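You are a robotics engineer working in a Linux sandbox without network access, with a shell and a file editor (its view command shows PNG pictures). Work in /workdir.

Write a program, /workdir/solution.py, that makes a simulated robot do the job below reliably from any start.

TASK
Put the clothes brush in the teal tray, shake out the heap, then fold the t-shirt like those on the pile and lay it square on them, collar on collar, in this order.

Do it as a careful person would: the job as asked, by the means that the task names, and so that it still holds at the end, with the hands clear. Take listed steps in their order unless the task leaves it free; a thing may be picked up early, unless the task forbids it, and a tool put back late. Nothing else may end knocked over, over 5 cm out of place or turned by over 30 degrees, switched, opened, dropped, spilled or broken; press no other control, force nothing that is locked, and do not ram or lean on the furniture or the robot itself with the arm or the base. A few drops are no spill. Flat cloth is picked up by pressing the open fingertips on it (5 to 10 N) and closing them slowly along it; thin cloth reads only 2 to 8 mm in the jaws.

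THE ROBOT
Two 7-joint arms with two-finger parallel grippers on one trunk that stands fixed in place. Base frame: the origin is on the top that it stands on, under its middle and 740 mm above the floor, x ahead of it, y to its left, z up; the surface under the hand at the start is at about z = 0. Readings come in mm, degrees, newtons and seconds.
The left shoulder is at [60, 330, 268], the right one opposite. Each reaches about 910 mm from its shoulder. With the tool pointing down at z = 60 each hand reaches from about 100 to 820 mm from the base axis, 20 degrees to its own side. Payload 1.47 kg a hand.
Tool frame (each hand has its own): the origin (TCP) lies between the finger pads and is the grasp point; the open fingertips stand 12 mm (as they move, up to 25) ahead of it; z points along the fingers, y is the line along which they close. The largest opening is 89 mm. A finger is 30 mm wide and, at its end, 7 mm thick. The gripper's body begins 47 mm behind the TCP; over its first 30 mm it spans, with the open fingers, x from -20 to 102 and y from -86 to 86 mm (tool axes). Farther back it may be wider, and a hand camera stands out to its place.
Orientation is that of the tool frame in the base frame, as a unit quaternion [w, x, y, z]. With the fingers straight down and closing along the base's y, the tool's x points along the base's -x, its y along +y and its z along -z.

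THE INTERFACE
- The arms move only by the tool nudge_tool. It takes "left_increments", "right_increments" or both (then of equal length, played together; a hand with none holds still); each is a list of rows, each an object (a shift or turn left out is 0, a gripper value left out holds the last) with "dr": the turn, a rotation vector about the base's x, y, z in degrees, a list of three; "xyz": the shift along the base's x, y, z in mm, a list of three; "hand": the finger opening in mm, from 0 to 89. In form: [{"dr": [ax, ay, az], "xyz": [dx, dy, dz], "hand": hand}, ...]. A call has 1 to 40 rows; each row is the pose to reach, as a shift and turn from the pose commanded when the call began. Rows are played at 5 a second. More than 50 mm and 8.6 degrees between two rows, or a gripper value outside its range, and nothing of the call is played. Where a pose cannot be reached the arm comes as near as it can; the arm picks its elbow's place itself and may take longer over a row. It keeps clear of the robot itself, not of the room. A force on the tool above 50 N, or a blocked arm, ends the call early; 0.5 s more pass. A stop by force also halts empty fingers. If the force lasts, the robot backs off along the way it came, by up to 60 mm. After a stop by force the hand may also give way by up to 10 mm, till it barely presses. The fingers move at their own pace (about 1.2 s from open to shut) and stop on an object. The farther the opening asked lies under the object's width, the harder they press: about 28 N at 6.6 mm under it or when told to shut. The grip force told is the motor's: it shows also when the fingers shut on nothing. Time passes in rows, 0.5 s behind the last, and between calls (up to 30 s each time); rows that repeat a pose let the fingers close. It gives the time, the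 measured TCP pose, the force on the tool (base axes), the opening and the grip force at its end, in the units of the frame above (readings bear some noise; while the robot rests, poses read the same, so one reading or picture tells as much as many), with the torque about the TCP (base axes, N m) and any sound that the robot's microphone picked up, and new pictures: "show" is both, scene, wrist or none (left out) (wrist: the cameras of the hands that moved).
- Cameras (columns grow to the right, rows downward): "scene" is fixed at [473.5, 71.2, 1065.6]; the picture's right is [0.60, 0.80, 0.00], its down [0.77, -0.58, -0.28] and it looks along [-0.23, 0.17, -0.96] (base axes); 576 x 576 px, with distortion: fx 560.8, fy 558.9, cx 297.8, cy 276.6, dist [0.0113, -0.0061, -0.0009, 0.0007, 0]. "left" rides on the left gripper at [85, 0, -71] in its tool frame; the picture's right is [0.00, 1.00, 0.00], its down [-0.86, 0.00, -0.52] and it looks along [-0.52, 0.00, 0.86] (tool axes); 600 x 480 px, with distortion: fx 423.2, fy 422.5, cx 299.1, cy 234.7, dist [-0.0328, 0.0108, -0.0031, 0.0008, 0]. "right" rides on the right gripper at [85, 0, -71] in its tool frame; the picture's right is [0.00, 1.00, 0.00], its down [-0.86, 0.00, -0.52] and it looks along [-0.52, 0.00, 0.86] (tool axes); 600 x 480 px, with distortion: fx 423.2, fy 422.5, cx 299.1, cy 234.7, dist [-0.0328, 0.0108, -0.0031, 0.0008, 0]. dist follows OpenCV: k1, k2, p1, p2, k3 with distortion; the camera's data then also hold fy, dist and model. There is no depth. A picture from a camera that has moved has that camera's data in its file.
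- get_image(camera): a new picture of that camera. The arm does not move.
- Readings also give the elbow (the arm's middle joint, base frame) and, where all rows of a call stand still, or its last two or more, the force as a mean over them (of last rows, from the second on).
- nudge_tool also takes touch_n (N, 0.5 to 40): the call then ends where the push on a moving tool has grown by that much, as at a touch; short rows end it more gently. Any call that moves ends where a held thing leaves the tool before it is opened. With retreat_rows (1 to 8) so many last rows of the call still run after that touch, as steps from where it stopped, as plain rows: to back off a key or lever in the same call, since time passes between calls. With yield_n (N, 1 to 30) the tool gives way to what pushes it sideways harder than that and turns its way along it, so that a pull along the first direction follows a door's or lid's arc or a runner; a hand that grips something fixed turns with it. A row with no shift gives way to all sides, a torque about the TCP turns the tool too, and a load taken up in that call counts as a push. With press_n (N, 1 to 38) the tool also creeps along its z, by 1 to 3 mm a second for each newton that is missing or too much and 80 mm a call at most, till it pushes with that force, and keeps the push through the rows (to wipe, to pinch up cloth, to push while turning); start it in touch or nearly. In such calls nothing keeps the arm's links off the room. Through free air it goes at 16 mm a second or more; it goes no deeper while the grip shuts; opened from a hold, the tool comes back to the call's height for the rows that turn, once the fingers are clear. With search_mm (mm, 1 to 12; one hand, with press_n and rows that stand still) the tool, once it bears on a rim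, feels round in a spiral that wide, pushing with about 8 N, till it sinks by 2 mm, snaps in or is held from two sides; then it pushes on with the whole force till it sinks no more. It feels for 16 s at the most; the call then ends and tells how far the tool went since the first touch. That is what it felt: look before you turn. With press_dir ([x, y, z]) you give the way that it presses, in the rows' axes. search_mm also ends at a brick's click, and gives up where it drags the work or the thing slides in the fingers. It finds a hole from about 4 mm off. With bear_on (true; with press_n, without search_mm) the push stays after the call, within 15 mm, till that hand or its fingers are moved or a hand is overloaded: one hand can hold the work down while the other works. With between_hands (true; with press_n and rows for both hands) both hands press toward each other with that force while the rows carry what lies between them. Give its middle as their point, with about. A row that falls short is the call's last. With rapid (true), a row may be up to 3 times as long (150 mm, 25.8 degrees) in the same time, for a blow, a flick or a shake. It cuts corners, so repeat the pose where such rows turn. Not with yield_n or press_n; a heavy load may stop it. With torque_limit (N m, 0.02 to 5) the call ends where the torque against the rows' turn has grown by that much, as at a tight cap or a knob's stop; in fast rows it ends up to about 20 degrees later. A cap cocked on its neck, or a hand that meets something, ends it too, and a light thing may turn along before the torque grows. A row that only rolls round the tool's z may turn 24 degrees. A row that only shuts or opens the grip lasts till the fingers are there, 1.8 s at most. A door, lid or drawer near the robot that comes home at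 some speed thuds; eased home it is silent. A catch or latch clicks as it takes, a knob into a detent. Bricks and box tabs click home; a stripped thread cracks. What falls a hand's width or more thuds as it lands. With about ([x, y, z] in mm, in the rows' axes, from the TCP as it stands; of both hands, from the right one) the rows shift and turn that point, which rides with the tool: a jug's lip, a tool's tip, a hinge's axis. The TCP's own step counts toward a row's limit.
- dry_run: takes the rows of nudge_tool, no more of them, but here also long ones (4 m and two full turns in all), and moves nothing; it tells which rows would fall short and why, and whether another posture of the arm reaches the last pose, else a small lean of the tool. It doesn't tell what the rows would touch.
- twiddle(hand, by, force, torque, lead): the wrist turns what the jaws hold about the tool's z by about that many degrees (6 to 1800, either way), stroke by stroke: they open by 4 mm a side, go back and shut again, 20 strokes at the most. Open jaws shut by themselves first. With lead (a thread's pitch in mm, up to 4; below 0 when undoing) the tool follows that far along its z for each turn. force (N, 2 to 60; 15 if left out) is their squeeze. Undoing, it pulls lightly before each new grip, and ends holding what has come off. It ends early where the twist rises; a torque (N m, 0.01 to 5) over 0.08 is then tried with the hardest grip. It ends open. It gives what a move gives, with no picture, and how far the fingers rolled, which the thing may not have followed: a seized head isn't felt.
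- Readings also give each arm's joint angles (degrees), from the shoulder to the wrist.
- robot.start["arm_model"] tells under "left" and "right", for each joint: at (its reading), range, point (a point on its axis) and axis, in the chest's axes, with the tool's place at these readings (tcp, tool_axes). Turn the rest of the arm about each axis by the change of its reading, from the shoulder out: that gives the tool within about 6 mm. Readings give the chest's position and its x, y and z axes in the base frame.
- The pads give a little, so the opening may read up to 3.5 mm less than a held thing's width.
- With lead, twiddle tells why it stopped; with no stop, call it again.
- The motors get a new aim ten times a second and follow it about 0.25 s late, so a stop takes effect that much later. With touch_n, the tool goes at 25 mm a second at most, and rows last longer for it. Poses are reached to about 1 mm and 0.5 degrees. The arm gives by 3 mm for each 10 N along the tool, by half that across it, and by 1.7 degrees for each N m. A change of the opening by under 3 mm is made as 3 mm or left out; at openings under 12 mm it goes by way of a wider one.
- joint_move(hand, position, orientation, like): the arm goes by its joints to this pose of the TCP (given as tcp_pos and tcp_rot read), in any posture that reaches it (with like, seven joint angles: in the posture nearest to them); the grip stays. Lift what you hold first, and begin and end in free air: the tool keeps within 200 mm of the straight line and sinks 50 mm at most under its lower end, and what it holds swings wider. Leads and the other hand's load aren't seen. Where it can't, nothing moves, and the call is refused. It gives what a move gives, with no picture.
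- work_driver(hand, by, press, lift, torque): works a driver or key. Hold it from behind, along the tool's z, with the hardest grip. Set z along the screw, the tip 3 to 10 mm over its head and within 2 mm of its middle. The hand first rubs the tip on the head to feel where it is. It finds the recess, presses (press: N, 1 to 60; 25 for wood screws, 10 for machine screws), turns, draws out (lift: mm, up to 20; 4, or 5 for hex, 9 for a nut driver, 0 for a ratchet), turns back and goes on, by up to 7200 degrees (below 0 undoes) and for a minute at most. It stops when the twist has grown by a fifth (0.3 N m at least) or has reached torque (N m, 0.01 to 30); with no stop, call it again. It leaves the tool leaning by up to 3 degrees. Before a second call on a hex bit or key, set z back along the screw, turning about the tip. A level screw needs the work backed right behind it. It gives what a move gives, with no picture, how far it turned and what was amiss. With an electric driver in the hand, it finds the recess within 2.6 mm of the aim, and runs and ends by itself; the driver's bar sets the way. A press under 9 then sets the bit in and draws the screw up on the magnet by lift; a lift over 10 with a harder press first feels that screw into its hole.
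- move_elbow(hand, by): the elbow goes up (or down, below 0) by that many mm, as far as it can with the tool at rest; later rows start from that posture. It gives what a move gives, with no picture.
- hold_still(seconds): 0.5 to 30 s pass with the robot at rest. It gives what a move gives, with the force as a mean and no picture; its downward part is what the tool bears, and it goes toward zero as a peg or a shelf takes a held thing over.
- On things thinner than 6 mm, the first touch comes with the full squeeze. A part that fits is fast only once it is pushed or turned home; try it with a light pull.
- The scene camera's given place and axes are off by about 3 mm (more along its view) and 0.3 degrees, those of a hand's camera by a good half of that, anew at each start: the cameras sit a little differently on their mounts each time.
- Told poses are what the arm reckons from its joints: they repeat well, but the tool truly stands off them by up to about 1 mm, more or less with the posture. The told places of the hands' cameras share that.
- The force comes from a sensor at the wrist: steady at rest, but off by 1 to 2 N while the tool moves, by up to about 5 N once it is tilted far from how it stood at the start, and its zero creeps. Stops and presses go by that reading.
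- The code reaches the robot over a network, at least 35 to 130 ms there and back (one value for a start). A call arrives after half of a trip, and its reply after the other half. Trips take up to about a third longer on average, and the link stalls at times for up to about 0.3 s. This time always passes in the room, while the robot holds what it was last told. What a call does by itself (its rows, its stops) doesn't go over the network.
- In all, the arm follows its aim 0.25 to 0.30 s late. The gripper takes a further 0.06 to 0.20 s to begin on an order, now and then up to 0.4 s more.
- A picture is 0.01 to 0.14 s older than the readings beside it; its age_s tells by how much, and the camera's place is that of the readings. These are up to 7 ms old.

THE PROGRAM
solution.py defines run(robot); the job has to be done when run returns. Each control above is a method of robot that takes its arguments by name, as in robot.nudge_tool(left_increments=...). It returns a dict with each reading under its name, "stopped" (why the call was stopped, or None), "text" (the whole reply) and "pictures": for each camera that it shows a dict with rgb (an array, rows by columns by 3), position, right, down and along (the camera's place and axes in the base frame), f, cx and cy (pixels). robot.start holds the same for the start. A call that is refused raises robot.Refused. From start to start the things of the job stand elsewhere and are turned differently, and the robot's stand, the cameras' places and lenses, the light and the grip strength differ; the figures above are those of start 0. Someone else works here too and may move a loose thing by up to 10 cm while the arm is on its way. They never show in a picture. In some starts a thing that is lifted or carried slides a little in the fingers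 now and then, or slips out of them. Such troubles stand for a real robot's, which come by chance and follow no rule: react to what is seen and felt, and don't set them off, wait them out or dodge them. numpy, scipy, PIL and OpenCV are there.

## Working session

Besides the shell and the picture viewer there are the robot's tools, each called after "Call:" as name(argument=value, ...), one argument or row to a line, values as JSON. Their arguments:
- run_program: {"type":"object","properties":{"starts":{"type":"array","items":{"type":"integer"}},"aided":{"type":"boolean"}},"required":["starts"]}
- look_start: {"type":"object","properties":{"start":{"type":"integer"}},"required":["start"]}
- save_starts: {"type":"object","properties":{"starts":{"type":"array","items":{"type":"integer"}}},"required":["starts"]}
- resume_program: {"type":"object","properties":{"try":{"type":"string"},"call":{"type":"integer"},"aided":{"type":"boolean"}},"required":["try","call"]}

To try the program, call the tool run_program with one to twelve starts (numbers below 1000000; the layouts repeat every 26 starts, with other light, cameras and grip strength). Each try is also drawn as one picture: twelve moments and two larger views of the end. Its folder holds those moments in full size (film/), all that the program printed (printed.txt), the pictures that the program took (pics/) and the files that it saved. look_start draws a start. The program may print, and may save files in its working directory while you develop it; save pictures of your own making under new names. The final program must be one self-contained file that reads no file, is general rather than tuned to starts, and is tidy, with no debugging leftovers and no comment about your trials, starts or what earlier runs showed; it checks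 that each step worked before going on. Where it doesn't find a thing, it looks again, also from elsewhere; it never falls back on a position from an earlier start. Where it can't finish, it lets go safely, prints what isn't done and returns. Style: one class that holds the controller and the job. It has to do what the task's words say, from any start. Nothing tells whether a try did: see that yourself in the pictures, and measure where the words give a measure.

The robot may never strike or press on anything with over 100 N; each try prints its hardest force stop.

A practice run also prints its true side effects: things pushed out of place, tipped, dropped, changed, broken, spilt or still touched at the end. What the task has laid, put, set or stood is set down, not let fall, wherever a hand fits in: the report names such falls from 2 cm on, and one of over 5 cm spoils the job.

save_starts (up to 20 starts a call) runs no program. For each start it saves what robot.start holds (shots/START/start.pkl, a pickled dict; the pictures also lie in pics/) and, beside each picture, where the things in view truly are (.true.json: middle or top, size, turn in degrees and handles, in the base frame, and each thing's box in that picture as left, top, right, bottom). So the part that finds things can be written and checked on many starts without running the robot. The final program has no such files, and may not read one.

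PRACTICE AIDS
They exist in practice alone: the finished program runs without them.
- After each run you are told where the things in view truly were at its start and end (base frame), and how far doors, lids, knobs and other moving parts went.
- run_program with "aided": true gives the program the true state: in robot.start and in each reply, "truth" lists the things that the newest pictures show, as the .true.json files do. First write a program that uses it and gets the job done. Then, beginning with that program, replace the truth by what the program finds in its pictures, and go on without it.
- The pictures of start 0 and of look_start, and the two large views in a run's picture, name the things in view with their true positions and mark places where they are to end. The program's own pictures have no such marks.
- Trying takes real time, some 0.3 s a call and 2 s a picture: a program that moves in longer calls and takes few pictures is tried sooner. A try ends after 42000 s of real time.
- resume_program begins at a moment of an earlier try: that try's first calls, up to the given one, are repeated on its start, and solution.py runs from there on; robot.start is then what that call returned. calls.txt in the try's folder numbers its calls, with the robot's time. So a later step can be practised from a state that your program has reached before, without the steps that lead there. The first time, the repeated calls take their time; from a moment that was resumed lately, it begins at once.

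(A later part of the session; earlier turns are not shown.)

Call:
run_program(
  starts=[88,89,90,91,92,93,95,96,97,98,99,101],
  aided=true,
)

```text
start 88: the program ran to its end; ended at 412 s after 189 calls; force stops 0; side effects: tj shirt is still touched; picture: runs/017_start88/film.png
truly, at the start (base frame, mm): clothes brush middle [463.0, 252.0, 15.0], turned 84.0 degrees; teal tray top [355.0, 632.0, 4.0], turned 89.0 degrees; orange t-shirt middle [429.0, -3.0, 38.0], its own corners (two of the hem, then the upper outer ends) [[453.0, -59.0, 4.0], [410.0, -17.0, 2.0], [443.0, 117.0, 1.0], [499.0, -8.0, 1.0]], the middle of its top edge [432.0, 22.0, 68.0], 16% lying open; folded orange t-shirt middle [390.0, 442.0, 40.0], turned 87.0 degrees; folded orange t-shirt middle [393.0, 441.0, 19.0], turned 85.0 degrees; shirt board middle [392.0, 440.0, 5.0], turned 86.0 degrees; teal tray middle [355.0, 632.0, 10.0], turned 89.0 degrees; yellow duster middle [118.0, 658.0, 22.0], its own corners [[-4.0, 639.0, 21.0], [58.0, 664.0, 0.0], [226.0, 642.0, 2.0], [251.0, 664.0, 25.0]], 20% lying open
truly, at the end (base frame, mm): clothes brush middle [355.0, 632.0, 19.0], turned 89.0 degrees; teal tray top [355.0, 632.0, 4.0], turned 89.0 degrees; orange t-shirt middle [325.0, -7.0, 6.0], its own corners (two of the hem, then the upper outer ends) [[569.0, -201.0, 3.0], [587.0, 151.0, 2.0], [253.0, 211.0, 1.0], [226.0, -202.0, 1.0]], the middle of its top edge [168.0, 11.0, 32.0], 88% lying open; folded orange t-shirt middle [393.0, 441.0, 19.0], turned 85.0 degrees; folded orange t-shirt middle [390.0, 442.0, 40.0], turned 87.0 degrees; shirt board middle [392.0, 440.0, 5.0], turned 86.0 degrees

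start 89: the simulator could not run this start; take another

start 90: the program ran to its end; ended at 431 s after 183 calls; force stops 0; side effects: none; picture: runs/017_start90/film.png
truly, at the start (base frame, mm): clothes brush middle [515.0, 268.0, 15.0], turned 86.0 degrees; teal tray top [423.0, 642.0, 4.0], turned 91.0 degrees; orange t-shirt middle [438.0, 11.0, 37.0], its own corners (two of the hem, then the upper outer ends) [[521.0, 2.0, 2.0], [430.0, -15.0, 2.0], [420.0, 113.0, 1.0], [495.0, -63.0, 1.0]], the middle of its top edge [342.0, 75.0, 2.0], 17% lying open; folded orange t-shirt middle [398.0, 441.0, 40.0], turned 85.0 degrees; folded orange t-shirt middle [400.0, 442.0, 19.0], turned 83.0 degrees; shirt board middle [400.0, 439.0, 5.0], turned 84.0 degrees; teal tray middle [423.0, 642.0, 10.0], turned 91.0 degrees
truly, at the end (base frame, mm): clothes brush middle [422.0, 640.0, 19.0], turned 90.0 degrees; orange t-shirt middle [406.0, 444.0, 66.0], its own corners (two of the hem, then the upper outer ends) [[299.0, 405.0, 55.0], [297.0, 536.0, 55.0], [359.0, 448.0, 75.0], [374.0, 437.0, 80.0]], the middle of its top edge [295.0, 455.0, 52.0], 28% lying open; folded orange t-shirt middle [398.0, 441.0, 40.0], turned 85.0 degrees

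start 91: the program ran to its end; ended at 321 s after 151 calls; force stops 0; side effects: none; picture: runs/017_start91/film.png
truly, at the start (base frame, mm): clothes brush middle [536.0, 264.0, 15.0], turned 69.0 degrees; teal tray top [435.0, 645.0, 4.0], turned 90.0 degrees; orange t-shirt middle [441.0, 43.0, 38.0], its own corners (two of the hem, then the upper outer ends) [[417.0, 99.0, 4.0], [460.0, 57.0, 2.0], [427.0, -77.0, 1.0], [371.0, 48.0, 1.0]], the middle of its top edge [438.0, 18.0, 68.0], 16% lying open; folded orange t-shirt middle [371.0, 456.0, 40.0], turned 96.0 degrees; folded orange t-shirt middle [370.0, 449.0, 19.0], turned 94.0 degrees; shirt board middle [373.0, 456.0, 5.0], turned 95.0 degrees; teal tray middle [435.0, 645.0, 10.0], turned 90.0 degrees; yellow duster middle [118.0, 658.0, 22.0], its own corners [[-4.0, 639.0, 21.0], [58.0, 664.0, 0.0], [226.0, 642.0, 2.0], [251.0, 664.0, 25.0]], 20% lying open
truly, at the end (base frame, mm): clothes brush middle [435.0, 644.0, 19.0], turned 90.0 degrees; teal tray top [435.0, 645.0, 4.0], turned 90.0 degrees; orange t-shirt middle [386.0, 454.0, 66.0], its own corners (two of the hem, then the upper outer ends) [[282.0, 374.0, 56.0], [282.0, 513.0, 59.0], [342.0, 416.0, 65.0], [360.0, 477.0, 62.0]], the middle of its top edge [274.0, 447.0, 54.0], 26% lying open; folded orange t-shirt middle [371.0, 456.0, 40.0], turned 96.0 degrees

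start 92: the program ran to its end; ended at 367 s after 172 calls; force stops 0; side effects: none; picture: runs/017_start92/film.png
truly, at the start (base frame, mm): clothes brush middle [463.0, 263.0, 15.0], turned 73.0 degrees; teal tray top [401.0, 636.0, 4.0], turned 93.0 degrees; orange t-shirt middle [441.0, 43.0, 38.0], its own corners (two of the hem, then the upper outer ends) [[417.0, 99.0, 4.0], [460.0, 57.0, 2.0], [427.0, -77.0, 1.0], [371.0, 48.0, 1.0]], the middle of its top edge [438.0, 18.0, 68.0], 16% lying open; folded orange t-shirt middle [428.0, 454.0, 40.0], turned 90.0 degrees; folded orange t-shirt middle [431.0, 451.0, 19.0], turned 87.0 degrees; shirt board middle [430.0, 453.0, 5.0], turned 88.0 degrees; teal tray middle [401.0, 636.0, 10.0], turned 93.0 degrees; yellow duster middle [118.0, 658.0, 22.0], its own corners [[-4.0, 639.0, 21.0], [58.0, 664.0, 0.0], [226.0, 642.0, 2.0], [251.0, 664.0, 25.0]], 20% lying open
truly, at the end (base frame, mm): clothes brush middle [400.0, 635.0, 19.0], turned 93.0 degrees; teal tray top [401.0, 636.0, 4.0], turned 93.0 degrees; orange t-shirt middle [435.0, 454.0, 66.0], its own corners (two of the hem, then the upper outer ends) [[340.0, 388.0, 54.0], [333.0, 525.0, 52.0], [400.0, 413.0, 76.0], [415.0, 483.0, 60.0]], the middle of its top edge [323.0, 450.0, 57.0], 25% lying open; folded orange t-shirt middle [428.0, 454.0, 40.0], turned 90.0 degrees

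start 93: the program ran to its end; ended at 345 s after 162 calls; force stops 0; side effects: none; picture: runs/017_start93/film.png
truly, at the start (base frame, mm): clothes brush middle [541.0, 263.0, 15.0], turned 91.0 degrees; teal tray top [433.0, 628.0, 4.0], turned 78.0 degrees; orange t-shirt middle [438.0, 11.0, 37.0], its own corners (two of the hem, then the upper outer ends) [[521.0, 2.0, 2.0], [430.0, -15.0, 2.0], [420.0, 113.0, 1.0], [495.0, -63.0, 1.0]], the middle of its top edge [342.0, 75.0, 2.0], 17% lying open; folded orange t-shirt middle [364.0, 436.0, 40.0], turned 90.0 degrees; folded orange t-shirt middle [367.0, 434.0, 19.0], turned 87.0 degrees; shirt board middle [367.0, 435.0, 5.0], turned 88.0 degrees; teal tray middle [433.0, 628.0, 10.0], turned 78.0 degrees
truly, at the end (base frame, mm): clothes brush middle [435.0, 629.0, 19.0], turned 77.0 degrees; teal tray top [433.0, 628.0, 4.0], turned 78.0 degrees; orange t-shirt middle [375.0, 436.0, 64.0], its own corners (two of the hem, then the upper outer ends) [[274.0, 356.0, 61.0], [279.0, 512.0, 62.0], [340.0, 397.0, 68.0], [340.0, 463.0, 59.0]], the middle of its top edge [253.0, 433.0, 52.0], 28% lying open; folded orange t-shirt middle [364.0, 436.0, 40.0], turned 90.0 degrees

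start 95: the program ran to its end; ended at 434 s after 201 calls; force stops 0; side effects: tj shirt is still touched; picture: runs/017_start95/film.png
truly, at the start (base frame, mm): clothes brush middle [453.0, 259.0, 15.0], turned 88.0 degrees; teal tray top [489.0, 636.0, 4.0], turned 90.0 degrees; orange t-shirt middle [438.0, 11.0, 37.0], its own corners (two of the hem, then the upper outer ends) [[521.0, 2.0, 2.0], [430.0, -15.0, 2.0], [420.0, 113.0, 1.0], [495.0, -63.0, 1.0]], the middle of its top edge [342.0, 75.0, 2.0], 17% lying open; folded orange t-shirt middle [377.0, 453.0, 40.0], turned 91.0 degrees; folded orange t-shirt middle [379.0, 450.0, 19.0], turned 88.0 degrees; shirt board middle [379.0, 452.0, 5.0], turned 89.0 degrees; teal tray middle [489.0, 636.0, 10.0], turned 90.0 degrees
truly, at the end (base frame, mm): clothes brush middle [489.0, 632.0, 19.0], turned 90.0 degrees; teal tray top [489.0, 636.0, 4.0], turned 90.0 degrees; orange t-shirt middle [386.0, -284.0, 75.0], its own corners (two of the hem, then the upper outer ends) [[500.0, -158.0, 10.0], [327.0, -87.0, 5.0], [364.0, -252.0, 45.0], [421.0, -305.0, 155.0]], the middle of its top edge [413.0, -322.0, 120.0], 22% lying open

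start 96: the program ran to its end; ended at 420 s after 189 calls; force stops 0; side effects: none; picture: runs/017_start96/film.png
truly, at the start (base frame, mm): clothes brush middle [513.0, 250.0, 15.0], turned 88.0 degrees; teal tray top [407.0, 638.0, 4.0], turned 94.0 degrees; orange t-shirt middle [432.0, 29.0, 37.0], its own corners (two of the hem, then the upper outer ends) [[349.0, 38.0, 2.0], [440.0, 55.0, 2.0], [450.0, -73.0, 1.0], [375.0, 103.0, 1.0]], the middle of its top edge [528.0, -35.0, 2.0], 17% lying open; folded orange t-shirt middle [388.0, 442.0, 40.0], turned 87.0 degrees; folded orange t-shirt middle [391.0, 442.0, 19.0], turned 84.0 degrees; shirt board middle [391.0, 441.0, 5.0], turned 86.0 degrees; teal tray middle [407.0, 638.0, 10.0], turned 94.0 degrees
truly, at the end (base frame, mm): clothes brush middle [408.0, 636.0, 19.0], turned 94.0 degrees; teal tray top [407.0, 638.0, 4.0], turned 94.0 degrees; orange t-shirt middle [404.0, 0.0, 3.0], its own corners (two of the hem, then the upper outer ends) [[147.0, -177.0, 12.0], [151.0, 168.0, 10.0], [521.0, 267.0, 10.0], [527.0, -261.0, 11.0]], the middle of its top edge [622.0, 5.0, 0.0], 100% lying open; folded orange t-shirt middle [388.0, 442.0, 40.0], turned 87.0 degrees; folded orange t-shirt middle [391.0, 442.0, 19.0], turned 84.0 degrees; shirt board middle [391.0, 441.0, 5.0], turned 86.0 degrees; teal tray middle [407.0, 638.0, 10.0], turned 94.0 degrees

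start 97: the program ran to its end; ended at 338 s after 153 calls; force stops 0; side effects: none; picture: runs/017_start97/film.png
truly, at the start (base frame, mm): clothes brush middle [479.0, 265.0, 15.0], turned 116.0 degrees; teal tray top [429.0, 645.0, 4.0], turned 89.0 degrees; orange t-shirt middle [432.0, 29.0, 37.0], its own corners (two of the hem, then the upper outer ends) [[349.0, 38.0, 2.0], [440.0, 55.0, 2.0], [450.0, -73.0, 1.0], [375.0, 103.0, 1.0]], the middle of its top edge [528.0, -35.0, 2.0], 17% lying open; folded orange t-shirt middle [345.0, 454.0, 40.0], turned 91.0 degrees; folded orange t-shirt middle [348.0, 450.0, 19.0], turned 89.0 degrees; shirt board middle [348.0, 453.0, 5.0], turned 90.0 degrees; teal tray middle [429.0, 645.0, 10.0], turned 89.0 degrees; yellow duster middle [118.0, 658.0, 22.0], its own corners [[-4.0, 639.0, 21.0], [58.0, 664.0, 0.0], [226.0, 642.0, 2.0], [251.0, 664.0, 25.0]], 20% lying open
truly, at the end (base frame, mm): clothes brush middle [431.0, 645.0, 19.0], turned 90.0 degrees; orange t-shirt middle [358.0, 451.0, 65.0], its own corners (two of the hem, then the upper outer ends) [[252.0, 397.0, 56.0], [267.0, 517.0, 52.0], [322.0, 410.0, 76.0], [337.0, 472.0, 55.0]], the middle of its top edge [246.0, 447.0, 52.0], 26% lying open; folded orange t-shirt middle [346.0, 454.0, 40.0], turned 91.0 degrees

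start 98: the program ran to its end; ended at 304 s after 131 calls; force stops 0; side effects: none; picture: runs/017_start98/film.png
truly, at the start (base frame, mm): clothes brush middle [439.0, 250.0, 15.0], turned 82.0 degrees; teal tray top [480.0, 647.0, 4.0], turned 79.0 degrees; orange t-shirt middle [429.0, -3.0, 38.0], its own corners (two of the hem, then the upper outer ends) [[453.0, -59.0, 4.0], [410.0, -17.0, 2.0], [443.0, 117.0, 1.0], [499.0, -8.0, 1.0]], the middle of its top edge [432.0, 22.0, 68.0], 16% lying open; folded orange t-shirt middle [352.0, 444.0, 40.0], turned 96.0 degrees; folded orange t-shirt middle [351.0, 437.0, 19.0], turned 93.0 degrees; shirt board middle [354.0, 444.0, 5.0], turned 95.0 degrees; teal tray middle [480.0, 647.0, 10.0], turned 79.0 degrees; yellow duster middle [118.0, 658.0, 22.0], its own corners [[-4.0, 639.0, 21.0], [58.0, 664.0, 0.0], [226.0, 642.0, 2.0], [251.0, 664.0, 25.0]], 20% lying open
truly, at the end (base frame, mm): clothes brush middle [482.0, 647.0, 19.0], turned 79.0 degrees; teal tray top [480.0, 647.0, 4.0], turned 79.0 degrees; orange t-shirt middle [362.0, 449.0, 63.0], its own corners (two of the hem, then the upper outer ends) [[275.0, 347.0, 55.0], [232.0, 518.0, 57.0], [318.0, 407.0, 68.0], [324.0, 487.0, 61.0]], the middle of its top edge [243.0, 432.0, 52.0], 28% lying open; folded orange t-shirt middle [352.0, 444.0, 40.0], turned 96.0 degrees

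start 99: the program ran to its end; ended at 320 s after 143 calls; force stops 0; side effects: none; picture: runs/017_start99/film.png
truly, at the start (base frame, mm): clothes brush middle [473.0, 273.0, 15.0], turned 102.0 degrees; teal tray top [417.0, 642.0, 4.0], turned 94.0 degrees; orange t-shirt middle [438.0, 11.0, 37.0], its own corners (two of the hem, then the upper outer ends) [[521.0, 2.0, 2.0], [430.0, -15.0, 2.0], [420.0, 113.0, 1.0], [495.0, -63.0, 1.0]], the middle of its top edge [342.0, 75.0, 2.0], 17% lying open; folded orange t-shirt middle [417.0, 452.0, 40.0], turned 96.0 degrees; folded orange t-shirt middle [416.0, 444.0, 19.0], turned 94.0 degrees; shirt board middle [419.0, 451.0, 5.0], turned 95.0 degrees; teal tray middle [417.0, 642.0, 10.0], turned 94.0 degrees
truly, at the end (base frame, mm): clothes brush middle [416.0, 642.0, 19.0], turned 94.0 degrees; teal tray top [417.0, 642.0, 4.0], turned 94.0 degrees; orange t-shirt middle [431.0, 453.0, 66.0], its own corners (two of the hem, then the upper outer ends) [[351.0, 359.0, 63.0], [317.0, 524.0, 52.0], [393.0, 410.0, 75.0], [389.0, 474.0, 68.0]], the middle of its top edge [323.0, 432.0, 52.0], 27% lying open; folded orange t-shirt middle [417.0, 452.0, 40.0], turned 96.0 degrees

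start 101: the program ran to its end; ended at 312 s after 133 calls; force stops 0; side effects: none; picture: runs/017_start101/film.png
truly, at the start (base frame, mm): clothes brush middle [499.0, 260.0, 15.0], turned 92.0 degrees; teal tray top [362.0, 637.0, 4.0], turned 94.0 degrees; orange t-shirt middle [432.0, 29.0, 37.0], its own corners (two of the hem, then the upper outer ends) [[349.0, 38.0, 2.0], [440.0, 55.0, 2.0], [450.0, -73.0, 1.0], [375.0, 103.0, 1.0]], the middle of its top edge [528.0, -35.0, 2.0], 17% lying open; folded orange t-shirt middle [418.0, 450.0, 40.0], turned 90.0 degrees; folded orange t-shirt middle [421.0, 448.0, 19.0], turned 87.0 degrees; shirt board middle [420.0, 449.0, 5.0], turned 88.0 degrees; teal tray middle [362.0, 637.0, 10.0], turned 94.0 degrees
truly, at the end (base frame, mm): clothes brush middle [361.0, 636.0, 19.0], turned 94.0 degrees; orange t-shirt middle [426.0, 449.0, 65.0], its own corners (two of the hem, then the upper outer ends) [[341.0, 414.0, 75.0], [314.0, 517.0, 53.0], [396.0, 405.0, 64.0], [398.0, 478.0, 62.0]], the middle of its top edge [309.0, 461.0, 54.0], 27% lying open; folded orange t-shirt middle [418.0, 450.0, 40.0], turned 90.0 degrees
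```

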